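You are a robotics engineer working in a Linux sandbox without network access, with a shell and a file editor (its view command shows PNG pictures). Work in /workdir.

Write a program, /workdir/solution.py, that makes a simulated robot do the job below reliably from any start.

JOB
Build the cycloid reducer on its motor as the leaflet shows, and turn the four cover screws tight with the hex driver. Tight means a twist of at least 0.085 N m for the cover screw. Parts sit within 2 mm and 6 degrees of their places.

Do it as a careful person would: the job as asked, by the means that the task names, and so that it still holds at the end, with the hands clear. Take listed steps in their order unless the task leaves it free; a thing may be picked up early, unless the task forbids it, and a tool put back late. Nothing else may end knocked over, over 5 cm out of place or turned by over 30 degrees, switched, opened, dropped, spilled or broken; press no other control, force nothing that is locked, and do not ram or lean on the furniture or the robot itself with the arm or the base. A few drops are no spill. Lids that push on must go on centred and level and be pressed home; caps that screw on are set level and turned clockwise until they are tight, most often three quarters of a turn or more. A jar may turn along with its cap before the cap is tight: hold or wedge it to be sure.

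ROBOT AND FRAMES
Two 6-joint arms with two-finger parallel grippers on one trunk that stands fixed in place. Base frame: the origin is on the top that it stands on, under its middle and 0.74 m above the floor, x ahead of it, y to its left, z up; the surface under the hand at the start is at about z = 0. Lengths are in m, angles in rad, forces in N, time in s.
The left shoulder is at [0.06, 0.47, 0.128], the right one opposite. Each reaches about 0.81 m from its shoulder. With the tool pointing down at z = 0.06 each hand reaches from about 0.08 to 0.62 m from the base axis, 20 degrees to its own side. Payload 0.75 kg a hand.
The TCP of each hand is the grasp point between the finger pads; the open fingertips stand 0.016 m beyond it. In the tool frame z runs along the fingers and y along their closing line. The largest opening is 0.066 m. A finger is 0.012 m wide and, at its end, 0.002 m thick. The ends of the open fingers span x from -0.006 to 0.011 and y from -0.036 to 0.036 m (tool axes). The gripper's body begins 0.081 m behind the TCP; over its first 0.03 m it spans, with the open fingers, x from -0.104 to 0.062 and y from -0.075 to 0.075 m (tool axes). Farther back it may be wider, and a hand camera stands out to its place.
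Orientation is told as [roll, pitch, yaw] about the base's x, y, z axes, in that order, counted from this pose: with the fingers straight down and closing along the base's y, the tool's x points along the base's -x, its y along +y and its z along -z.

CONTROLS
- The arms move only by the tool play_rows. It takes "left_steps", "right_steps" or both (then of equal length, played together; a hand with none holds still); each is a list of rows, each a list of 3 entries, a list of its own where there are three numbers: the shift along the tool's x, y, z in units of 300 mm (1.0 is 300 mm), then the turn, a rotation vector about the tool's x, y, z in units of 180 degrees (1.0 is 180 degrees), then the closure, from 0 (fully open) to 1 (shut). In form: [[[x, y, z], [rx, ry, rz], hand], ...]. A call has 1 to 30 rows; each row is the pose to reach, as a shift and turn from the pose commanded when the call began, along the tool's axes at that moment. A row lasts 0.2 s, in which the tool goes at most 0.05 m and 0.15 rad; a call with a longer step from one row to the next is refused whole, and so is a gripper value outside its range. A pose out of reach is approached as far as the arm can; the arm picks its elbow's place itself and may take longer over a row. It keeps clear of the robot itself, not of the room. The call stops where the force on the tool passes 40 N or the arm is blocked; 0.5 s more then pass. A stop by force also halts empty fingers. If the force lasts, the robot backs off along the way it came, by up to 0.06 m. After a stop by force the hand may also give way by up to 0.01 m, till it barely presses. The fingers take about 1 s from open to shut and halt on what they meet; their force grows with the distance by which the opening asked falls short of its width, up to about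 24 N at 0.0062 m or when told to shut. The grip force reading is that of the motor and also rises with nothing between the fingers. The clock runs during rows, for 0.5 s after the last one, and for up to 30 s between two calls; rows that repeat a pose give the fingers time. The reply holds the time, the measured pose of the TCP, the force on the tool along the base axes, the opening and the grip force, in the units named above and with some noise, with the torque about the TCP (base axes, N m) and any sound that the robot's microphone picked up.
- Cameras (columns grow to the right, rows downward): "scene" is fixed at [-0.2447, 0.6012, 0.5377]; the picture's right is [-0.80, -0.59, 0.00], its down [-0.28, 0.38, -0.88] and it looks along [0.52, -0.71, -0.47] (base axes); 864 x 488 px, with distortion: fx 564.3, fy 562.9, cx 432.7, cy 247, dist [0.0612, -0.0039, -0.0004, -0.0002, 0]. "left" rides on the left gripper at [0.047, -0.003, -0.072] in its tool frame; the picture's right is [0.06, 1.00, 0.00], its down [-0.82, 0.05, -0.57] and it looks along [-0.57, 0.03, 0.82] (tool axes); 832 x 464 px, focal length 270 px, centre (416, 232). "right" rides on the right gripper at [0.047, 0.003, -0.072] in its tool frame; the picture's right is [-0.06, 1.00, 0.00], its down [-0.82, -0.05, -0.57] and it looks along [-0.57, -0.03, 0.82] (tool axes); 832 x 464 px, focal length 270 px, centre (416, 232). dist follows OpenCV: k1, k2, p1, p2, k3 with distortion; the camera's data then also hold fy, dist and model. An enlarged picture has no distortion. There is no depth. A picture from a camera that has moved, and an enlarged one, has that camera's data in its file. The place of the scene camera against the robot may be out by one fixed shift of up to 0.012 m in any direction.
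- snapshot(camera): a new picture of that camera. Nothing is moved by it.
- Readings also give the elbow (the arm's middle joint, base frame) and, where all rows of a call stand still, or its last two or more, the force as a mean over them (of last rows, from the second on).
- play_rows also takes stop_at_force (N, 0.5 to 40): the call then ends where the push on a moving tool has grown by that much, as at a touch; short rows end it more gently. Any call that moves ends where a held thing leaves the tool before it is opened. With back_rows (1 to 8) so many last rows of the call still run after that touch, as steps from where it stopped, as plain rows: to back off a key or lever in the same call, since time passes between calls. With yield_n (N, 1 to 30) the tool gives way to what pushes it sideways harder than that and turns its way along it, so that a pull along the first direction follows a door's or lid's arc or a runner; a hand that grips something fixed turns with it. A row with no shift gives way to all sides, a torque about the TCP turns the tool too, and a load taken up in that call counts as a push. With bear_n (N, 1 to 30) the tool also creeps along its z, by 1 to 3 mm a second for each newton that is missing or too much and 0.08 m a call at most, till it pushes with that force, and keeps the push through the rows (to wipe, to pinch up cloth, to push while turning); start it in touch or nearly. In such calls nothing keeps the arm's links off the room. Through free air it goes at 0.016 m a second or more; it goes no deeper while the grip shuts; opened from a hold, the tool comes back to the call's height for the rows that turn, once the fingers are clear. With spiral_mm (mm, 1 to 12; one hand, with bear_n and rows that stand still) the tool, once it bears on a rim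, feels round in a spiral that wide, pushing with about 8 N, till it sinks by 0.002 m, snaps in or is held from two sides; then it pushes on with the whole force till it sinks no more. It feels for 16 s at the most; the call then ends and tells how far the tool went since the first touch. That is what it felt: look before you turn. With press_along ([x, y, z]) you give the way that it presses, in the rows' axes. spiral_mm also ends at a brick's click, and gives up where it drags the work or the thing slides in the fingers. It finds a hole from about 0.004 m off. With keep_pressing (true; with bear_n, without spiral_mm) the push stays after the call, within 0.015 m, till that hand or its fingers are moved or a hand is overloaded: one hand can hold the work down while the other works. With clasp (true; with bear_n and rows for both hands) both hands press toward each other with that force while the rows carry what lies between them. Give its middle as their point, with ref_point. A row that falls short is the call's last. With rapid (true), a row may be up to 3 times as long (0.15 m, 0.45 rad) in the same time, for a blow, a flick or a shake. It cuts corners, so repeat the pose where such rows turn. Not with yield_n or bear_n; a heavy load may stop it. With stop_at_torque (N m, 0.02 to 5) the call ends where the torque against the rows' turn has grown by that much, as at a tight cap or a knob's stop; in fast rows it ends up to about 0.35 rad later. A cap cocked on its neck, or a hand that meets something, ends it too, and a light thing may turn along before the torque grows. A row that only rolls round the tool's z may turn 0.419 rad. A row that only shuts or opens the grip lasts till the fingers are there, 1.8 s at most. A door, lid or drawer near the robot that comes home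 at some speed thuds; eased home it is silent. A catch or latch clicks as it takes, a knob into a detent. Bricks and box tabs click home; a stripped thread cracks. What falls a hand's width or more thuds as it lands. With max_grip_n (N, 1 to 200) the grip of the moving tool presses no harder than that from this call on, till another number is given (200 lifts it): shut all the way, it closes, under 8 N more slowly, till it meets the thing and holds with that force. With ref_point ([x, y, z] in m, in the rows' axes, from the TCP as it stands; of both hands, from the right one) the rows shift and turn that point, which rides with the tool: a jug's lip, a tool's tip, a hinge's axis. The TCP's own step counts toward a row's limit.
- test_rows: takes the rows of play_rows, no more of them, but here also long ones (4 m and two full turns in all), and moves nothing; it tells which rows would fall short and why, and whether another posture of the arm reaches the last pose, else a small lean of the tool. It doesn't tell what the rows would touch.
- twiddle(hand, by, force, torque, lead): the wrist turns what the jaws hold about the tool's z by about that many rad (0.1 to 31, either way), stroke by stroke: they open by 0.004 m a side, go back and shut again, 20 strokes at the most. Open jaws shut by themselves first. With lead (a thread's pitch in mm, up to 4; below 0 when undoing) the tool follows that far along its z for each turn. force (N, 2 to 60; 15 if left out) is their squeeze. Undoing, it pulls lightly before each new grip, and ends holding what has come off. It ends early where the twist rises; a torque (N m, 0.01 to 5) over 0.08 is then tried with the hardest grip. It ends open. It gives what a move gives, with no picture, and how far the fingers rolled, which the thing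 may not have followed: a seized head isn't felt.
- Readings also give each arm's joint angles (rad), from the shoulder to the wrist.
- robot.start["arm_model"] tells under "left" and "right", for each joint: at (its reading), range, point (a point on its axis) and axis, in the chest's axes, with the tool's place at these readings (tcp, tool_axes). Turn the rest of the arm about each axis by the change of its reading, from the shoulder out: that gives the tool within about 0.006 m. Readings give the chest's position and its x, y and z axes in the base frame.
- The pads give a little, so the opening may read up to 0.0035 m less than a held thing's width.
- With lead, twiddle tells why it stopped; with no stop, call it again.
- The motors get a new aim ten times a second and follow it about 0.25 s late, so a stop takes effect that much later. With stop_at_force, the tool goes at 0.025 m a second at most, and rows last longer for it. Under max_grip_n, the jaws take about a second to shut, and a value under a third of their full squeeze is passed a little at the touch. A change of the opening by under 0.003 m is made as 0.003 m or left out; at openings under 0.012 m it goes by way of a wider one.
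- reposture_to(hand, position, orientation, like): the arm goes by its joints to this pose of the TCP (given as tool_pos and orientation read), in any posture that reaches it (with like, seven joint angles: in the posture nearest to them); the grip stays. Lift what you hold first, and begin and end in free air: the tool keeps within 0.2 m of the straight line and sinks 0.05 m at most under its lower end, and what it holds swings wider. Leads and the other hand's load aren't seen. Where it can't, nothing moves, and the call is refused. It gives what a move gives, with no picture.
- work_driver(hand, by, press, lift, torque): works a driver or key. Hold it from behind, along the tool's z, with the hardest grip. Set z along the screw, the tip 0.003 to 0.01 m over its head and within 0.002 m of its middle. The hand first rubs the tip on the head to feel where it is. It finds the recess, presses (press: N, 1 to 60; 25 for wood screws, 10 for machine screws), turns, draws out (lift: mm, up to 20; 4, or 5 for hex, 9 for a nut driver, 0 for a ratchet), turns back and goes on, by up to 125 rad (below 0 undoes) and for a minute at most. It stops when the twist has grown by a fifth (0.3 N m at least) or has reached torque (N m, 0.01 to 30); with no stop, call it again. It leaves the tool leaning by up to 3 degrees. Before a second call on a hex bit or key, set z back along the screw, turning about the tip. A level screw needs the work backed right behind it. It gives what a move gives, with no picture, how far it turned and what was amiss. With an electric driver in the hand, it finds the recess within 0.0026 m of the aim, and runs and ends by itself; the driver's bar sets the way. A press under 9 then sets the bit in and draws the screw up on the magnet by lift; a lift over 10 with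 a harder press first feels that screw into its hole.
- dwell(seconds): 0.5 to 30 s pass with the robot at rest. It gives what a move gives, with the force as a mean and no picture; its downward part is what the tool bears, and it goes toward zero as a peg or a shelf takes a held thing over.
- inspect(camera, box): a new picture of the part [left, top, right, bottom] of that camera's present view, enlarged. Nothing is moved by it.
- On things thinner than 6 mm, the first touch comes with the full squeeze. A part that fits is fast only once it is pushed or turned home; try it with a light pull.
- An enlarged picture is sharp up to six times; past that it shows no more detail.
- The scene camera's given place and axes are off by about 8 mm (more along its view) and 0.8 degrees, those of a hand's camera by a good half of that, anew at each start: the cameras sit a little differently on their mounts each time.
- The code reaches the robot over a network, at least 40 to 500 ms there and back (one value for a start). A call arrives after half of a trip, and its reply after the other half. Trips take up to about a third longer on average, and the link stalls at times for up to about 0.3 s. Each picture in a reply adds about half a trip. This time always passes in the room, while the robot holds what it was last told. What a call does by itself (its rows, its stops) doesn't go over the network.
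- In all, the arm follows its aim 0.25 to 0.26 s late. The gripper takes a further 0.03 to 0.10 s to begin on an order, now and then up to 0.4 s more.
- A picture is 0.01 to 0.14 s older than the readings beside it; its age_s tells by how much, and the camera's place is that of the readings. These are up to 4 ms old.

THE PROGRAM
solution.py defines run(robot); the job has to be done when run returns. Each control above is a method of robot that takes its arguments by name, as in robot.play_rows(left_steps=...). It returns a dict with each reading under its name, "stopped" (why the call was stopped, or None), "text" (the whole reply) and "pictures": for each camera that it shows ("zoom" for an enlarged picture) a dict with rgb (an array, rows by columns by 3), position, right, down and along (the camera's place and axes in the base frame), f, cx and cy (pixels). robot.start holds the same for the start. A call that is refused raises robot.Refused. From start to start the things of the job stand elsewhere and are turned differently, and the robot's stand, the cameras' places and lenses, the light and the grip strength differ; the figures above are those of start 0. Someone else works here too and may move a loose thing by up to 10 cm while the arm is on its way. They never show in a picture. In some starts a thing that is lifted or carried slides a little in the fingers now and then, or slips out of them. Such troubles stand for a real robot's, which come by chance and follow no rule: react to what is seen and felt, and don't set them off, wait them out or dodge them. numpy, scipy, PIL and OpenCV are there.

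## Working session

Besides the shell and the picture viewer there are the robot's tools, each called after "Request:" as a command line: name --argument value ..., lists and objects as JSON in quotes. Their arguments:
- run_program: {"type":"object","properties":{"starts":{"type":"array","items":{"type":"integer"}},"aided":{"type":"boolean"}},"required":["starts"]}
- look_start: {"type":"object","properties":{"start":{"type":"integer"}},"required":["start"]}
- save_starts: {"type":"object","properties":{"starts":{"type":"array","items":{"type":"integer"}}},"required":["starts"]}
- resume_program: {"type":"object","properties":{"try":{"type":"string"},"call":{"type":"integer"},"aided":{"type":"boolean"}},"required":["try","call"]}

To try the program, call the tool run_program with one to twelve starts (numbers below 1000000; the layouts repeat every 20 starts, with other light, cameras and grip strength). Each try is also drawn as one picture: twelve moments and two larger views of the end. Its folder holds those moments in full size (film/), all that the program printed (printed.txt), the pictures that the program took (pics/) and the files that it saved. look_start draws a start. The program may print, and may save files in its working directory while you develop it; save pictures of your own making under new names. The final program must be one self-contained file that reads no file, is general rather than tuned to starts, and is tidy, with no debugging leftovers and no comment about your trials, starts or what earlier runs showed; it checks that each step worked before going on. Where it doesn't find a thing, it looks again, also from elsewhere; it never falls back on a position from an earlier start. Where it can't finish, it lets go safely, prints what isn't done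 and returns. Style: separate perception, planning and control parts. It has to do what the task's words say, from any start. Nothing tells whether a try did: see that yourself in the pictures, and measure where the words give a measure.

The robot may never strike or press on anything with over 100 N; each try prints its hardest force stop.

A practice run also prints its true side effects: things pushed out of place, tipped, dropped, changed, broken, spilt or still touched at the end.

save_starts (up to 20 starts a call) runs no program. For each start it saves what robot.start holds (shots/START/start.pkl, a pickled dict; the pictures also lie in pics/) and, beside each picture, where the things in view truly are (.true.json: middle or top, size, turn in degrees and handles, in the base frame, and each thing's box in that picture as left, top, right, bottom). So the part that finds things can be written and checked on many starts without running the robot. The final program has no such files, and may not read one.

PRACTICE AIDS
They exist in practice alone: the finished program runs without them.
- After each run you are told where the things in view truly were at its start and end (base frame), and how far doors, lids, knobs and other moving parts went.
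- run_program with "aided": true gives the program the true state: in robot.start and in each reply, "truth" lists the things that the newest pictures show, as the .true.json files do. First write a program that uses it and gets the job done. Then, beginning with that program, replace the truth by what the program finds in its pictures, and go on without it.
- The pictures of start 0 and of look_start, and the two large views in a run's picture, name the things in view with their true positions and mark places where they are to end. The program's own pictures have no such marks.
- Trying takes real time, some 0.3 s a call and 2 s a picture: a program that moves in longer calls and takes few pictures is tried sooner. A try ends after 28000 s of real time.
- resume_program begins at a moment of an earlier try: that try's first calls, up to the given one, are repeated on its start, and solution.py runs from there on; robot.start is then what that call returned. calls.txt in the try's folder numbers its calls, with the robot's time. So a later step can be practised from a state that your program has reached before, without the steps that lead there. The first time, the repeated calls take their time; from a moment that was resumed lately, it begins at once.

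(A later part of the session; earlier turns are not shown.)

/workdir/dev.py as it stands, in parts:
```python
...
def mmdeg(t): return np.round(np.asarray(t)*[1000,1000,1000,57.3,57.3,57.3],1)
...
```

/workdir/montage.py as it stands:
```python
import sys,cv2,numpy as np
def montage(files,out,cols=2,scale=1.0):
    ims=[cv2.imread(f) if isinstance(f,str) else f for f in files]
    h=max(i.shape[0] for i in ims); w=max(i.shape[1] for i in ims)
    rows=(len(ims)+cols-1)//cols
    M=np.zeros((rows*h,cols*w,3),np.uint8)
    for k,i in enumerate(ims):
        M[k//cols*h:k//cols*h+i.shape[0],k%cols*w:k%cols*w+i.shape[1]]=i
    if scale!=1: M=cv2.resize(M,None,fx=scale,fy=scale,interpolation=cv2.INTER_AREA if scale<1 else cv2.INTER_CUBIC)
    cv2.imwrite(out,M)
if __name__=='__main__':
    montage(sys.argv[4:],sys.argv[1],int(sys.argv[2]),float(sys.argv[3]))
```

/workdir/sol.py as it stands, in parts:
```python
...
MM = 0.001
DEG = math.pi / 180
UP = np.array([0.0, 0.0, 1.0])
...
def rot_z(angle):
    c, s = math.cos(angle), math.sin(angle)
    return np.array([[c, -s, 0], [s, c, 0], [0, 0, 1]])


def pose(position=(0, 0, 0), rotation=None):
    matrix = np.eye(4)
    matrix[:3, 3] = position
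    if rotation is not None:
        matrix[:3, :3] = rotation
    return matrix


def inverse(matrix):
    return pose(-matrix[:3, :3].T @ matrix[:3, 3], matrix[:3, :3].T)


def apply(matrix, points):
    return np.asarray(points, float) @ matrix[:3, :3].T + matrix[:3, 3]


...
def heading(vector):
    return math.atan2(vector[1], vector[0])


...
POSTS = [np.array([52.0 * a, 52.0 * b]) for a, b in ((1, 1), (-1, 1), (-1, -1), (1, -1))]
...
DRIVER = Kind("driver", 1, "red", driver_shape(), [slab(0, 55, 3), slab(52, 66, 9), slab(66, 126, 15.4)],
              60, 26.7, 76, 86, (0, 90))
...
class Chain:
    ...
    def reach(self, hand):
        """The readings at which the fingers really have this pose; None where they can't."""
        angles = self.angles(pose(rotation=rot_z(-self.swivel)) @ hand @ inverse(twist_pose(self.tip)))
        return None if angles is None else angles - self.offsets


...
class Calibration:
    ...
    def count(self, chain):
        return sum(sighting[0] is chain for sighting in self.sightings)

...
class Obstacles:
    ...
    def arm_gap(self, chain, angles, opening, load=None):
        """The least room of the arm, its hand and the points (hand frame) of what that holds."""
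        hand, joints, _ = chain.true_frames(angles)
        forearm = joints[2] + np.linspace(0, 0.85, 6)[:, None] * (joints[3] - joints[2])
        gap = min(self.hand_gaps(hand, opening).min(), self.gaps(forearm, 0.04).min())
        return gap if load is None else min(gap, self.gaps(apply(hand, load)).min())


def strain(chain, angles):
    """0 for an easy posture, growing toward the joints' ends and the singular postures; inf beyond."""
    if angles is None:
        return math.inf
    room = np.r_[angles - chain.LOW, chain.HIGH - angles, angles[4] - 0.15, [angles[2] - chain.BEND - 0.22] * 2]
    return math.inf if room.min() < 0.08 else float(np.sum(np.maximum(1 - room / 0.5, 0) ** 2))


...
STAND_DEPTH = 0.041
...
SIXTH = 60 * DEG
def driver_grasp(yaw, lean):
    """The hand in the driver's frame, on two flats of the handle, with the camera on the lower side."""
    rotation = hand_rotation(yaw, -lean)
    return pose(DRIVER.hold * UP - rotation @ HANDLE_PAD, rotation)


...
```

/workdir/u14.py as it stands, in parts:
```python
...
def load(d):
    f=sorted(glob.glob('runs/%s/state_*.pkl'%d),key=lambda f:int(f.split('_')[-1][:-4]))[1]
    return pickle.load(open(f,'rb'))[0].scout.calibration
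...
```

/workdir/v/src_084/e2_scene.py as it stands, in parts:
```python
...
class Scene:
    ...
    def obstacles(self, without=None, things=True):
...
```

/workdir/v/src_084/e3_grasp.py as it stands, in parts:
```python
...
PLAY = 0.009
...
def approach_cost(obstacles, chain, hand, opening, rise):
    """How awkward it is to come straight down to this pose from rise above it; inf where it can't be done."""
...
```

```bash
cd /workdir && cat > u77.py <<'E'
import sys,glob,pickle
from dev import *
def last_state(d):
    f=max(glob.glob('runs/%s/state_*.pkl'%d),key=lambda f:int(f.split('_')[-1][:-4]));return pickle.load(open(f,'rb'))[0]
def row(obs,chain,held,head):
    s=''
    for k in range(60):
        yaw=k*6*DEG
        low,high=(chain.reach(pose(head+lift*UP,rot_z(yaw))@inverse(held)) for lift in (-0.004,0.016))
        st=max(strain(chain,low),strain(chain,high))
        if low is None or high is None: s+='R'
        elif st==math.inf: s+='r' if min(low[2],high[2])-chain.BEND<0.3 else 'j'
        elif st>=1.5: s+='s'
        elif obs.arm_gap(chain,low,DRIVER.width)<=0.012: s+='g'
        else: s+='.'
    return s
if __name__=='__main__':
  for d in sys.argv[1:]:
    job=last_state(d);sc=job.scene;obs=sc.obstacles(sc.tool);M=sc.fixtures['motor']
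    print(d,'motor',M[:3,3]*1000,'tool',sc.tool.pose[:3,3]*1000,'leaflet',sc.fixtures['leaflet'][:3,3]*1000)
    heads=[apply(M,np.r_[p*MM,0.039+0.006]) for p in POSTS]
    head=max(heads,key=lambda h:h[0]+h[1])
    for A in job.cell.arms:
        print(A.side,head*1000,'offs',A.chain.offsets/DEG,mmdeg(A.chain.tip))
        for lean in (15,24,30,33,36,39,42,45,50):
            hands=[driver_grasp(k*SIXTH,lean*DEG) for k in range(6)]
            costs=[approach_cost(obs,A.chain,sc.tool.pose@h,DRIVER.width+PLAY,0.07) for h in hands]
            r=row(obs,A.chain,inverse(hands[0]),head)
            print(lean,'%.1f'%min(costs),r,r.count('.')*6)
E
python3 u77.py 075_start169 083_start209 075_start162; grep -n "def approach_cost" -A16 src/e3_grasp.py; grep -n "STAND_DEPTH\b" src/*.py | head -3;  grep -n "leaflet" src/e2_scene.py
```

```text
075_start169 motor [359.2 -27.   60. ] tool [ 324.5 -249.7    4. ] leaflet [490.3 -99.8   0. ]
left [410.9  25.3 105. ] offs [ 1.   0.1 -0.2 -1.1  1.9  0.5] [-0.1  0.5  0.3  0.5 -0.1 -0. ]
15 inf RRRRRRRRRRRRRRRRRRRRRRRRRRRRRRRRRRRRRRRRRRRRrr...........rrR 66
24 inf ..rRRRRRRRRRRRRRRRRRRRRRRRRRRRRRRRRRRRRRRr.................. 120
30 inf ...rRRRRRRRRRRRRRRRRRRRRRRRRRRRRRRRRRRRRr................... 132
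33 inf ...rRRRRRRRRRRRRRRRRRRRRRRRRRRRRRRRRRRRr.................... 138
36 inf ....RRRRRRRRRRRRRRRRRRRRRRRRRRRRRRRRRRRr.................... 144
39 inf ....rRRRRRRRRRRRRRRRRRRRRRRRRRRRRRRRRRRr.................... 144
42 inf ....rRRRRRRRRRRRRRRRRRRRRRRRRRRRRRRRRRR..................... 150
45 inf .....RRRRRRRRRRRRRRRRRRRRRRRRRRRRRRRRRR..................... 156
50 inf .....RRRRRRRRRRRRRRRRRRRRRRRRRRRRRRRRRr..................... 156
right [410.9  25.3 105. ] offs [ 0.8 -0.1 -0.2  1.7  0.2 -1.9] [ 0.   0.1 -0.4 -0.3 -0.1 -0. ]
15 0.0 RRRRRRRRRRRRRRRRRRRRRRRRRRRRRRRRRRRRRRRRRRRRRRRRRRRRRRRRRRRR 0
24 0.0 RRRRRr.......rrRRRRRRRRRRRRRRRRRRRRRRRRRRRRRRRRRRRRRRRRRRRRR 42
30 0.1 RRr..............RRRRRRRRRRRRRRRRRRRRRRRRRRRRRRRRRRRRRRRRRRR 84
33 0.1 Rr...............rRRRRRRRRRRRRRRRRRRRRRRRRRRRRRRRRRRRRRRRRRR 90
36 0.1 r.................rRRRRRRRRRRRRRRRRRRRRRRRRRRRRRRRRRRRRRRRRR 102
39 0.1 ...................RRRRRRRRRRRRRRRRRRRRRRRRRRRRRRRRRRRRRRRRR 114
42 0.1 ...................rRRRRRRRRRRRRRRRRRRRRRRRRRRRRRRRRRRRRRRRr 114
45 0.1 ....................RRRRRRRRRRRRRRRRRRRRRRRRRRRRRRRRRRRRRRRr 120
50 0.1 ....................rRRRRRRRRRRRRRRRRRRRRRRRRRRRRRRRRRRRRRR. 126
083_start209 motor [360.1 -27.1  60. ] tool [ 324.1 -251.5    4. ] leaflet [491.5 -96.2   0. ]
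left [411.9  25.1 105. ] offs [ 0.9  0.1 -0.2 -1.1  2.   0.5] [ 0.1  0.2  0.2  0.4 -0.1 -0. ]
15 inf RRRRRRRRRRRRRRRRRRRRRRRRRRRRRRRRRRRRRRRRRRRRrr............rr 72
24 inf ..rRRRRRRRRRRRRRRRRRRRRRRRRRRRRRRRRRRRRRRr.................. 120
30 inf ...rRRRRRRRRRRRRRRRRRRRRRRRRRRRRRRRRRRRRr................... 132
33 inf ...rRRRRRRRRRRRRRRRRRRRRRRRRRRRRRRRRRRRR.................... 138
36 inf ....RRRRRRRRRRRRRRRRRRRRRRRRRRRRRRRRRRRr.................... 144
39 inf ....rRRRRRRRRRRRRRRRRRRRRRRRRRRRRRRRRRRr.................... 144
42 inf ....rRRRRRRRRRRRRRRRRRRRRRRRRRRRRRRRRRR..................... 150
45 inf .....RRRRRRRRRRRRRRRRRRRRRRRRRRRRRRRRRR..................... 156
50 inf .....RRRRRRRRRRRRRRRRRRRRRRRRRRRRRRRRRr..................... 156
right [411.9  25.1 105. ] offs [ 0.7 -0.2 -0.2  1.8  0.2 -1.9] [-0.1  0.  -0.4 -0.2 -0.1 -0. ]
15 0.0 RRRRRRRRRRRRRRRRRRRRRRRRRRRRRRRRRRRRRRRRRRRRRRRRRRRRRRRRRRRR 0
24 0.0 RRRRrr.......rrRRRRRRRRRRRRRRRRRRRRRRRRRRRRRRRRRRRRRRRRRRRRR 42
30 0.1 RRr..............RRRRRRRRRRRRRRRRRRRRRRRRRRRRRRRRRRRRRRRRRRR 84
33 0.1 Rr...............rRRRRRRRRRRRRRRRRRRRRRRRRRRRRRRRRRRRRRRRRRR 90
36 0.1 r.................rRRRRRRRRRRRRRRRRRRRRRRRRRRRRRRRRRRRRRRRRR 102
39 0.1 ...................RRRRRRRRRRRRRRRRRRRRRRRRRRRRRRRRRRRRRRRRR 114
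42 0.1 ...................rRRRRRRRRRRRRRRRRRRRRRRRRRRRRRRRRRRRRRRRr 114
45 0.1 ....................RRRRRRRRRRRRRRRRRRRRRRRRRRRRRRRRRRRRRRR. 126
50 0.1 ....................rRRRRRRRRRRRRRRRRRRRRRRRRRRRRRRRRRRRRRR. 126
075_start162 motor [372.  -32.9  60. ] tool [ 336.3 -257.7    3.7] leaflet [540.  -89.2   0. ]
left [424.2  18.8 105. ] offs [-0.4 -0.1 -0.   1.3 -0.8  1.6] [ 0.1  0.2 -0.3  0.2 -0.1 -0. ]
15 inf RRRRRRRRRRRRRRRRRRRRRRRRRRRRRRRRRRRRRRRRRRRRRRrr.......rrrRR 42
24 inf .rRRRRRRRRRRRRRRRRRRRRRRRRRRRRRRRRRRRRRRRRr................. 108
30 inf ..rRRRRRRRRRRRRRRRRRRRRRRRRRRRRRRRRRRRRRR................... 126
33 inf ...rRRRRRRRRRRRRRRRRRRRRRRRRRRRRRRRRRRRRr................... 132
36 inf ...rRRRRRRRRRRRRRRRRRRRRRRRRRRRRRRRRRRRR.................... 138
39 inf ....RRRRRRRRRRRRRRRRRRRRRRRRRRRRRRRRRRRR.................... 144
42 inf ....RRRRRRRRRRRRRRRRRRRRRRRRRRRRRRRRRRRr.................... 144
45 inf ....rRRRRRRRRRRRRRRRRRRRRRRRRRRRRRRRRRRr.................... 144
50 inf .....RRRRRRRRRRRRRRRRRRRRRRRRRRRRRRRRRR..................... 156
right [424.2  18.8 105. ] offs [ 0.5 -0.   0.1 -3.3  0.4  0.7] [-0.2  0.2 -0.4 -0.1 -0.   0. ]
15 0.0 RRRRRRRRRRRRRRRRRRRRRRRRRRRRRRRRRRRRRRRRRRRRRRRRRRRRRRRRRRRR 0
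24 0.0 RRRrr.........rRRRRRRRRRRRRRRRRRRRRRRRRRRRRRRRRRRRRRRRRRRRRR 54
30 0.0 Rr...............rRRRRRRRRRRRRRRRRRRRRRRRRRRRRRRRRRRRRRRRRRR 90
33 0.0 r.................RRRRRRRRRRRRRRRRRRRRRRRRRRRRRRRRRRRRRRRRRR 102
36 0.1 ..................rRRRRRRRRRRRRRRRRRRRRRRRRRRRRRRRRRRRRRRRRR 108
39 0.1 ...................rRRRRRRRRRRRRRRRRRRRRRRRRRRRRRRRRRRRRRRRr 114
42 0.1 ...................rRRRRRRRRRRRRRRRRRRRRRRRRRRRRRRRRRRRRRRR. 120
45 0.1 ....................RRRRRRRRRRRRRRRRRRRRRRRRRRRRRRRRRRRRRRR. 126
50 0.1 ....................rRRRRRRRRRRRRRRRRRRRRRRRRRRRRRRRRRRRRRr. 126
118:def approach_cost(obstacles, chain, hand, opening, rise):
119-    """How awkward it is to come straight down to this pose from rise above it; inf where it can't be done."""
120-    cost, postures = 0.0, []
121-    for lift in (rise, 0, rise / 2):
122-        postures.append(chain.reach(shifted(hand, lift * UP)))
123-        cost = max(cost, strain(chain, postures[-1]))
124-        if cost == math.inf or np.abs(postures[0] - postures[-1]).max() > 0.8:
125-            return math.inf
126-    depth = -hand_spheres(round(opening, 3))[:, 2]
127-    wanted, spare = np.interp(depth, (-0.017, 0.0, 0.08), (0.001, 0.003, 0.007)), math.inf
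128-    for lift in (0.0012, 0.012, rise):
129-        spare = min(spare, (obstacles.hand_gaps(shifted(hand, lift * UP), opening) / wanted).min())
130-        if spare < 0.3:
131-            return math.inf
132-    if obstacles.arm_gap(chain, postures[0], opening) < 0.001:
133-        return math.inf
134-    return cost + 1.5 * max(0.0, 1.5 - spare) ** 2 + 0.1 * abs(postures[1][3])
src/e2_scene.py:17:STAND_DEPTH = 0.041
src/i_drive.py:121:        mouth, yaw = apply(tool.pose, STAND_DEPTH * UP), heading(tool.pose[:3, 0])
src/i_drive.py:124:        foot = self.enter_stand(fit.pose[:3, 3] if fit.share > 0.6 else mouth, yaw) - STAND_DEPTH * UP
62:    SLABS = {"motor": MOTOR_SLABS, "rack": RACK_SLABS, "stand": STAND_SLABS, "leaflet": LEAFLET_SLABS,
108:        """Takes the rack, the leaflet and the driver in its stand from views of the bench; True if all were seen."""
109:        names = ["rack", "leaflet"]
157:        for name in ("rack", "stand", "leaflet"):
```

```bash
cd /workdir && ls runs/084_start236/pics | tail -14; cat runs/084_start236/pics/$(ls runs/084_start236/pics | grep json | tail -1); echo; for d in 073_start156 075_start169 075_start162 073_start145 077_start185 073_start152; do echo == $d; grep -n "take .* driver\|tighten\|stow \|TROUBLE" runs/$d/log.txt | tail -22 | cut -c1-130; grep -A12 "take .* driver" runs/$d/log.txt | grep held_driver | cut -c1-120; done
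```

```text
957_zoom.json
957_zoom.png
964_zoom.json
964_zoom.png
970_zoom.json
970_zoom.png
977_zoom.json
977_zoom.png
985_zoom.json
985_zoom.png
992_zoom.json
992_zoom.png
999_zoom.json
999_zoom.png
{"position": [0.3451, 0.0312, 0.2325], "right": [0.1965, 0.9805, 0.0108], "down": [0.2474, -0.0604, 0.967], "along": [0.9488, -0.1873, -0.2544], "f": 297.7, "cx": 428.8, "cy": 256.2, "age_s": 0.049}
== 073_start156
253:[665 1301s] TROUBLE Trouble('the screw is not under the fingers')
269:[726 1407s] tighten ===== 4 left
271:[730 1420s]  take left driver at [ 314. -159.   67.] lean 39 cost 0.0
275:[746 1454s] TROUBLE Trouble('the fingers met something above the driver')
276:[747 1456s] tighten ===== 4 left
278:[750 1465s]  take left driver at [ 314. -159.   67.] lean 39 cost 0.0
282:[770 1506s] TROUBLE Trouble('the fingers met something above the driver')
283:[771 1508s] tighten ===== 4 left
285:[774 1518s]  take left driver at [ 314. -159.   67.] lean 39 cost 0.0
289:[792 1554s] TROUBLE Trouble('the fingers met something above the driver')
290:[793 1556s] tighten ===== 4 left
292:[796 1566s]  take right driver at [ 314. -159.   67.] lean 30 cost 0.0
311:[852 1675s] TROUBLE Trouble("a pose is beyond the right arm's reach")
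312:[853 1679s] tighten ===== 4 left
313:[853 1679s]  stow 
321:[881 1731s]  take right driver at [ 315. -159.   67.] lean 29 cost 0.0
438:[1189 2390s] TROUBLE Trouble("a pose is beyond the right arm's reach")
439:[1190 2394s] stow 
[825 1617s]  122_held_driver 0.71/651 [ 0.6  0.7 -0.1 -0.2 -2.   0.3] true-err [-21.6  -2.7   0.3] tilt 1 0.1s
[828 1626s]   123_held_driver 0.67/652 [ 0.5  0.3 -1.9 -0.4 -1.5 -1.2]  0.1s
[838 1645s]  126_held_driver 0.62/651 [-0.2  0.8 -0.1  0.9 -0.1  0.7]  0.1s
[910 1782s]  134_held_driver 0.67/652 [-0.4  0.2  0.2 -1.5 -0.2  0.5] true-err [-22.3  -2.1   1.5] tilt 2 0.1s
[912 1789s]   135_held_driver 0.66/652 [ 0.  -0.2 -0.   0.2  0.1 -0.2]  0.1s
[922 1808s]  138_held_driver 0.64/655 [-0.2  0.2 -2.6 -1.   0.5 -0.2]  0.1s
== 075_start169
27:[73 123s] TROUBLE Trouble('the roller is not under the fingers')
166:[463 671s] TROUBLE Stopped('stopped in row 5 (left hand): the held thing left the tool; the commanded pose is now the measured
176:[512 740s] TROUBLE Stopped('stopped in row 5 (left hand): the held thing left the tool; the commanded pose is now the measured
187:[561 810s] TROUBLE Stopped('stopped in row 5 (left hand): the held thing left the tool; the commanded pose is now the measured
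192:[593 852s] TROUBLE Trouble('the flange is not where it was seen')
195:[619 884s] TROUBLE Trouble('no clear view of the flange')
199:[647 925s] TROUBLE Trouble('the flange is not where it was seen')
203:[676 968s] TROUBLE Trouble('the flange is not where it was seen')
207:[705 1010s] TROUBLE Trouble('the flange is not where it was seen')
210:[731 1042s] TROUBLE Trouble('no clear view of the flange')
214:[758 1080s] TROUBLE Trouble('the flange is not where it was seen')
215:[759 1082s] stow 
== 075_start162
264:[704 1216s] TROUBLE Trouble('the screw has turned in the fingers')
273:[748 1298s] TROUBLE Trouble('the screw is not under the fingers')
289:[813 1411s] tighten ===== 4 left
291:[816 1420s]  take right driver at [ 335. -258.   68.] lean 30 cost 0.0
375:[1050 1914s] tighten ===== 3 left
462:[1267 2378s] tighten ===== 2 left
463:[1267 2378s]  stow 
471:[1295 2426s]  take right driver at [ 335. -258.   68.] lean 30 cost 0.0
490:[1351 2528s]  stow 
498:[1380 2578s]  take right driver at [ 335. -258.   68.] lean 30 cost 0.0
530:[1468 2742s]  stow 
540:[1508 2810s]  take right driver at [ 335. -258.   68.] lean 30 cost 0.0
690:[1896 3520s]  stow 
701:[1942 3597s]  take right driver at [ 335. -258.   68.] lean 30 cost 0.0
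718:[1985 3669s] tighten ===== 1 left
764:[2138 4016s] stow 
[845 1467s]  121_held_driver 0.67/626 [ 0.  -0.4  0.1 -0.7 -1.  -0.3]  0.1s
[848 1476s]   122_held_driver 0.78/626 [-0.  -0.  -0.1  0.  -0.1  0.1]  0.1s
[857 1491s]  125_held_driver 0.71/627 [ 0.  -0.  -0.  -0.2 -0.  -0.1]  0.1s
[1324 2472s]  189_held_driver 0.72/624 [ 0.4 -0.4  0.1 -0.7 -1.2 -0.1]  0.1s
[1327 2481s]   190_held_driver 0.73/625 [ 0.   0.  -0.1  0.  -0.   0. ]  0.1s
[1337 2499s]  193_held_driver 0.77/622 [ 0.1 -0.1  0.7  0.9 -0.2 -0.2]  0.1s
[1409 2624s]  201_held_driver 0.72/626 [ 0.3 -0.  -0.  -0.6 -1.  -0.1]  0.1s
[1411 2631s]   202_held_driver 0.73/620 [ 0.1 -0.6  0.7  0.2  0.1 -0.5]  0.1s
[1421 2649s]  205_held_driver 0.74/624 [-0.1  0.5 -0.5  0.3 -0.3  0.6]  0.1s
[1537 2855s]  220_held_driver 0.71/628 [ 0.3 -0.2  0.1 -0.7 -0.9 -0.4]  0.1s
[1539 2863s]   221_held_driver 0.75/630 [ 0.   0.1 -0.1  0.  -0.   0.1]  0.1s
[1549 2880s]  224_held_driver 0.77/625 [-0.1  0.4  0.2  1.3  0.1  0.3]  0.1s
[1971 3642s]  293_held_driver 0.71/624 [-0.2 -0.2  0.3 -0.8 -0.6 -0.3]  0.1s
[1973 3650s]   294_held_driver 0.73/625 [ 0.   0.1 -0.1 -0.   0.  -0. ]  0.1s
== 073_start145
26:[148 236s] TROUBLE Trouble('the motor, the driver, the rack or the leaflet was not found')
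57:[307 496s] TROUBLE Trouble('the motor, the driver, the rack or the leaflet was not found')
88:[466 756s] TROUBLE Trouble('the motor, the driver, the rack or the leaflet was not found')
== 077_start185
52:[136 222s] TROUBLE Trouble('the roller is not under the fingers')
304:[795 1171s] tighten ===== 4 left
306:[798 1178s]  take right driver at [ 343. -251.   69.] lean 35 cost 0.0
386:[1011 1580s] tighten ===== 3 left
443:[1161 1884s] tighten ===== 2 left
444:[1161 1884s]  stow 
452:[1189 1921s]  take right driver at [ 344. -251.   69.] lean 35 cost 0.0
466:[1235 1983s]  stow 
475:[1269 2031s]  take right driver at [ 344. -252.   69.] lean 35 cost 0.0
523:[1397 2237s]  stow 
531:[1425 2276s]  take right driver at [ 343. -251.   69.] lean 35 cost 0.0
593:[1584 2532s]  stow 
601:[1611 2570s]  take right driver at [ 342. -251.   69.] lean 35 cost 0.0
639:[1714 2725s]  stow 
647:[1742 2764s]  take right driver at [ 342. -252.   69.] lean 35 cost 0.0
707:[1927 3047s]  stow 
716:[1961 3095s]  take right driver at [ 342. -251.   68.] lean 34 cost 0.0
731:[2004 3155s] tighten ===== 1 left
791:[2154 3464s]  stow 
799:[2182 3502s]  take right driver at [ 343. -252.   68.] lean 15 cost 0.0
834:[2272 3631s] stow 
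[827 1217s]  118_held_driver 0.75/637 [ 0.3 -0.4  0.   0.8  0.6 -0.3]  0.1s
[829 1220s]   119_held_driver 0.77/637 [-0.   0.1 -0.1 -0.1  0.  -0.2]  0.1s
[839 1238s]  122_held_driver 0.80/636 [-0.1  0.2 -0.   0.6  0.3  0.2]  0.1s
[1218 1960s]  171_held_driver 0.73/632 [ 0.1 -0.8  0.1  0.7  0.8 -1.1]  0.1s
[1220 1964s]   172_held_driver 0.75/630 [ 0.   0.1 -0.1 -0.1  0.  -0.2]  0.1s
[1229 1975s]  175_held_driver 0.72/633 [-0.  -0.   0.   0.1 -0.2  0.4]  0.1s
[1298 2070s]  183_held_driver 0.73/615 [-0.1 -0.5  0.1  0.9  0.5 -0.1]  0.1s
[1300 2074s]   184_held_driver 0.77/618 [ 0.   0.2 -0.3 -0.1  0.  -0. ]  0.1s
[1310 2089s]  187_held_driver 0.76/633 [-0.   0.2  0.2  1.  -0.1  0.2]  0.1s
[1454 2315s]  206_held_driver 0.70/634 [ 0.3 -0.4  0.   1.  -0.  -0.1]  0.1s
[1456 2318s]   207_held_driver 0.80/647 [-0.   0.6 -2.9  0.9  0.4 -0.2]  0.2s
[1466 2334s]  210_held_driver 0.79/643 [-0.  -0.2  0.3 -0.1  0.1 -0.1]  0.1s
[1640 2609s]  236_held_driver 0.75/609 [-0.1 -0.7 -0.   0.7  0.9 -0.4]  0.1s
[1642 2613s]   237_held_driver 0.76/609 [ 0.   0.1 -0.2 -0.   0.  -0.1]  0.1s
[1652 2628s]  240_held_driver 0.79/619 [ 0.   0.1  0.1  0.4 -0.2  0.1]  0.1s
[1771 2804s]  258_held_driver 0.73/635 [ 0.4 -0.6 -0.1  1.   0.2 -0.2]  0.1s
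[1773 2807s]   259_held_driver 0.79/635 [ 0.   0.1 -0.2 -0.   0.  -0.1]  0.1s
[1783 2822s]  262_held_driver 0.76/635 [-0.   0.2  0.3  0.9  0.   0.1]  0.1s
[1990 3134s]  287_held_driver 0.75/637 [ 0.  -0.6  0.6  0.7  0.6 -0.5]  0.1s
[1992 3138s]   288_held_driver 0.78/655 [ 0.1  0.2 -2.   0.2 -0.2 -0.2]  0.2s
[2211 3539s]  319_held_driver 0.79/560 [ 0.1  0.3  0.6 -0.1  0.1  0.3]  0.2s
[2213 3542s]   320_held_driver 0.66/557 [-0.  -0.1  0.1  0.1  0.1 -0.1]  0.1s
[2222 3556s]  323_held_driver 0.79/558 [ 0.1 -0.2  0.  -0.2 -0.  -0.1]  0.1s
== 073_start152
39:[105 216s] TROUBLE Trouble('the roller is not where it was seen')
265:[748 1372s] TROUBLE Trouble('no screw is to be seen')
267:[773 1413s] TROUBLE Trouble('no screw is to be seen')
269:[798 1454s] TROUBLE Trouble('no screw is to be seen')
271:[823 1496s] TROUBLE Trouble('no screw is to be seen')
273:[848 1538s] TROUBLE Trouble('no screw is to be seen')
275:[873 1579s] TROUBLE Trouble('no screw is to be seen')
277:[898 1620s] TROUBLE Trouble('no screw is to be seen')
279:[923 1661s] TROUBLE Trouble('no screw is to be seen')
281:[948 1702s] TROUBLE Trouble('no screw is to be seen')
283:[973 1743s] TROUBLE Trouble('no screw is to be seen')
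```

```bash
cd /workdir && python3 u77.py 083_start216 073_start156; for d in 075_start169 075_start162 077_start185; do echo == $d; grep peck runs/$d/log.txt | sed 's/.*held//' | awk 'NR%8==0' | cut -c1-70; done
```

```text
083_start216 motor [351.4  66.8  60. ] tool [ 311.3 -157.7    4. ] leaflet [521.4  69.9   0. ]
left [403.9 118.4 105. ] offs [ 1.4 -0.2 -0.2  4.5 -0.9 -2.7] [ 0.2  0.3 -0.3  0.4 -0.2  0. ]
15 inf ............rrRRRRRRRRRRRRRRRRRRrs.......................... 228
24 inf ...........rRRRRRRRRRRRRRRRRRRRRRRr......................... 216
30 inf ..........rRRRRRRRRRRRRRRRRRRRRRRRRs........................ 204
33 inf ..........rRRRRRRRRRRRRRRRRRRRRRRRRr........................ 204
36 inf ..........rRRRRRRRRRRRRRRRRRRRRRRRRr........................ 204
39 0.8 ..........rRRRRRRRRRRRRRRRRRRRRRRRRr........................ 204
42 0.3 ..........rRRRRRRRRRRRRRRRRRRRRRRRRr........................ 204
45 0.1 ..........rRRRRRRRRRRRRRRRRRRRRRRRRr........................ 204
50 0.2 ..........rRRRRRRRRRRRRRRRRRRRRRRRRr........................ 204
right [403.9 118.4 105. ] offs [ 0.6 -0.4 -0.3  3.6  2.2 -0.8] [ 0.5 -0.5  0.3 -0.5 -0.3 -0. ]
15 0.0 RRRRRRRRRRRRRRRRRRRRRRRRRRRRRRRRRRRRRRRRRRRRRRRRRRRRRRRRRRRR 0
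24 0.0 RRRRRRRRRRRRRRRRRRRRRRRRRRRRRRRRRRRRRRRRRRRRRRRRRRRRRRRRRRRR 0
30 0.0 RRRRRRRRRRRRRRRRRRRRRRRRRRRRRRRRRRRRRRRRRRRRRRRRRRRRRRRRRRRR 0
33 0.1 RRRRRRRRRRRRRRRRRRRRRRRRRRRRRRRRRRRRRRRRRRRRRRRRRRRRRRRRRRRR 0
36 0.1 RRRRRRRRRRRRRRRRRRRRRRRRRRRRRRRRRRRRRRRRRRRRRRRRRRRRRRRRRRRR 0
39 0.1 RRRRRRRRRRRRRRRRRRRRRRRRRRRRRRRRRRRRRRRRRRRRRRRRRRRRRRRRRRRR 0
42 0.1 RRRRRRRRRRRRRRRRRRRRRRRRRRRRRRRRRRRRRRRRRRRRRRRRRRRRRRRRRRRR 0
45 0.1 RRRRRRRr....rrRRRRRRRRRRRRRRRRRRRRRRRRRRRRRRRRRRRRRRRRRRRRRR 24
50 0.1 RRRRRr.........rRRRRRRRRRRRRRRRRRRRRRRRRRRRRRRRRRRRRRRRRRRRR 54
073_start156 motor [352.   66.3  60. ] tool [ 314.  -158.     4.9] leaflet [521.9  65.1   0. ]
left [404.5 117.8 105. ] offs [ 1.4 -0.1 -0.3  4.5 -0.9 -2.7] [ 0.1  0.3  0.3  0.3 -0.2  0. ]
15 inf ............rrRRRRRRRRRRRRRRRRRRrr.......................... 228
24 inf ..........srRRRRRRRRRRRRRRRRRRRRRRrs........................ 204
30 inf ..........rRRRRRRRRRRRRRRRRRRRRRRRRr........................ 204
33 inf ..........rRRRRRRRRRRRRRRRRRRRRRRRRr........................ 204
36 inf ..........rRRRRRRRRRRRRRRRRRRRRRRRRr........................ 204
39 1.4 ..........rRRRRRRRRRRRRRRRRRRRRRRRRr........................ 204
42 0.5 ..........rRRRRRRRRRRRRRRRRRRRRRRRRr........................ 204
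45 0.1 ..........rRRRRRRRRRRRRRRRRRRRRRRRRR........................ 204
50 0.2 ..........rRRRRRRRRRRRRRRRRRRRRRRRRR........................ 204
right [404.5 117.8 105. ] offs [ 0.5 -0.4 -0.3  3.6  2.2 -0.7] [ 0.6 -0.5  0.1 -0.4 -0.3 -0. ]
15 0.0 RRRRRRRRRRRRRRRRRRRRRRRRRRRRRRRRRRRRRRRRRRRRRRRRRRRRRRRRRRRR 0
24 0.0 RRRRRRRRRRRRRRRRRRRRRRRRRRRRRRRRRRRRRRRRRRRRRRRRRRRRRRRRRRRR 0
30 0.0 RRRRRRRRRRRRRRRRRRRRRRRRRRRRRRRRRRRRRRRRRRRRRRRRRRRRRRRRRRRR 0
33 0.1 RRRRRRRRRRRRRRRRRRRRRRRRRRRRRRRRRRRRRRRRRRRRRRRRRRRRRRRRRRRR 0
36 0.1 RRRRRRRRRRRRRRRRRRRRRRRRRRRRRRRRRRRRRRRRRRRRRRRRRRRRRRRRRRRR 0
39 0.1 RRRRRRRRRRRRRRRRRRRRRRRRRRRRRRRRRRRRRRRRRRRRRRRRRRRRRRRRRRRR 0
42 0.1 RRRRRRRRRRRRRRRRRRRRRRRRRRRRRRRRRRRRRRRRRRRRRRRRRRRRRRRRRRRR 0
45 0.1 RRRRRRRr....rrRRRRRRRRRRRRRRRRRRRRRRRRRRRRRRRRRRRRRRRRRRRRRR 24
50 0.1 RRRRRr.........rRRRRRRRRRRRRRRRRRRRRRRRRRRRRRRRRRRRRRRRRRRRR 54
== 075_start169
== 075_start162
 [ 1.1 -2.4  0.5 -1.8 -0.8  0.2] Q0.13 hy -147
 [ 0.8 -1.9  1.2 -1.6 -0.7  0. ] Q0.17 hy -147
 [ 1.3 -3.2  2.4 -2.8 -1.2 -0.1] Q0.17 hy -161
 [ 0.9 -2.4  2.6 -2.3 -0.9  0.3] Q0.17 hy -162
 [ 0.8 -2.   2.8 -2.1 -0.9  0.1] Q0.04 hy -162
 [-0.  -0.1 -0.1 -0.   0.   0. ] Q0.09 hy 174
 [ 0.4 -2.4  0.9 -2.  -0.5  0.1] Q0.14 hy 174
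 [ 1.  -1.9  0.3 -1.4 -0.7  0.4] Q0.10 hy 173
 [ 0.1 -1.3  2.1 -1.9 -0.5  0.3] Q0.09 hy 174
 [-0.1 -0.6  2.3 -1.1 -0.3  0.1] Q0.09 hy 174
 [ 0.1 -1.2  2.  -1.2 -0.2  0.2] Q0.11 hy 174
 [ 0.5 -2.1  2.3 -1.9 -0.5  0.2] Q0.13 hy 171
 [ 0.8 -1.3  0.2 -1.1 -0.6 -0.3] Q0.12 hy -93
 [ 0.6 -0.9  0.6 -0.9 -0.5 -0.1] Q0.14 hy -93
== 077_start185
 [-0.3  0.4 -2.6  0.4  0.3 -0.1] Q0.14 hy -150
 [-1.9  3.  -6.7  2.   1.3 -0. ] Q0.14 hy -150
 [-1.1  2.3 -6.1  1.7  0.9 -0.4] Q0.08 hy -123
 [-0.2  0.6 -6.1  0.8  0.3 -0.2] Q0.12 hy -123
 [-0.9  2.1  0.   1.6  0.7  0. ] Q0.10 hy 174
 [-0.5  1.5  0.4  1.3  0.4 -0. ] Q0.08 hy 174
 [-1.4  1.1 -2.6  0.7  0.9 -0.2] Q0.09 hy 171
 [-1.5  0.9 -6.4  0.6  1.  -0.2] Q0.09 hy 171
 [ 0.1  0.4 -0.1  0.2 -0.1 -0.2] Q0.04 hy 170
 [-0.1  0.  -0.2 -0.1  0.  -0.1] Q0.07 hy 160
 [-1.   1.2  0.7  0.9  0.7 -0.2] Q0.01 hy 174
 [ 0.1  0.5 -2.   0.3 -0.1 -0.2] Q0.02 hy 130
 [-1.7  2.6 -1.8  1.9  1.2  0.4] Q0.09 hy -165
 [-0.4  0.8 -1.6  0.9  0.5  0.4] Q0.11 hy -165
 [-0.1  0.9  0.2  0.8 -0.  -0.2] Q0.34 hy 174
```

```bash
cd /workdir && cat > u78.py <<'E'
import sys,json,glob
from dev import *
import u77
job=u77.last_state('083_start216');sc=job.scene;A=job.cell.arms[0];ch=A.chain
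mouth=apply(sc.tool.pose,STAND_DEPTH*UP);y0=heading(sc.tool.pose[:3,0]);obs=sc.obstacles(sc.tool)
hands=[driver_grasp(k*SIXTH,39*DEG) for k in range(6)]
costs=[approach_cost(obs,ch,sc.tool.pose@h,DRIVER.width+PLAY,0.07) for h in hands];k=int(np.argmin(costs));print(k,y0/DEG,costs)
for lean in range(41,26,-2):
    held=inverse(driver_grasp(k*SIXTH,lean*DEG));s=''
    for d in range(-42,43,6):
        a=ch.reach(pose(mouth+0.016*UP,rot_z(y0+d*DEG))@inverse(held));s+=' ---- ' if a is None else ' %.2f '%(a[2]-ch.BEND)
    print(lean,s)
E
python3 u78.py; cd runs/084_start236; ls pics | grep png | sort -n | tail -8; python3 ../../montage.py /tmp/m.png 3 0.5 $(ls pics/*.png | sort -t/ -k2 -n | tail -12)
```

```text
5 0.0 [inf, inf, inf, inf, inf, np.float64(0.8155901411919586)]
41  ----  0.29  0.42  0.50  0.55  0.57  0.58  0.56  0.53  0.46  0.37  0.18  ----  ----  ---- 
39  ----  0.10  0.31  0.41  0.46  0.49  0.49  0.48  0.44  0.37  0.24  ----  ----  ----  ---- 
37  ----  ----  0.12  0.28  0.35  0.39  0.39  0.37  0.32  0.22  ----  ----  ----  ----  ---- 
35  ----  ----  ----  ----  0.19  0.24  0.25  0.22  0.12  ----  ----  ----  ----  ----  ---- 
33  ----  ----  ----  ----  ----  ----  ----  ----  ----  ----  ----  ----  ----  ----  ---- 
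31  ----  ----  ----  ----  ----  ----  ----  ----  ----  ----  ----  ----  ----  ----  ---- 
29  ----  ----  ----  ----  ----  ----  ----  ----  ----  ----  ----  ----  ----  ----  ---- 
27  ----  ----  ----  ----  ----  ----  ----  ----  ----  ----  ----  ----  ----  ----  ---- 
1749_zoom.png
1750_zoom.png
1753_zoom.png
1754_zoom.png
1757_zoom.png
1758_zoom.png
1761_zoom.png
1762_zoom.png
```

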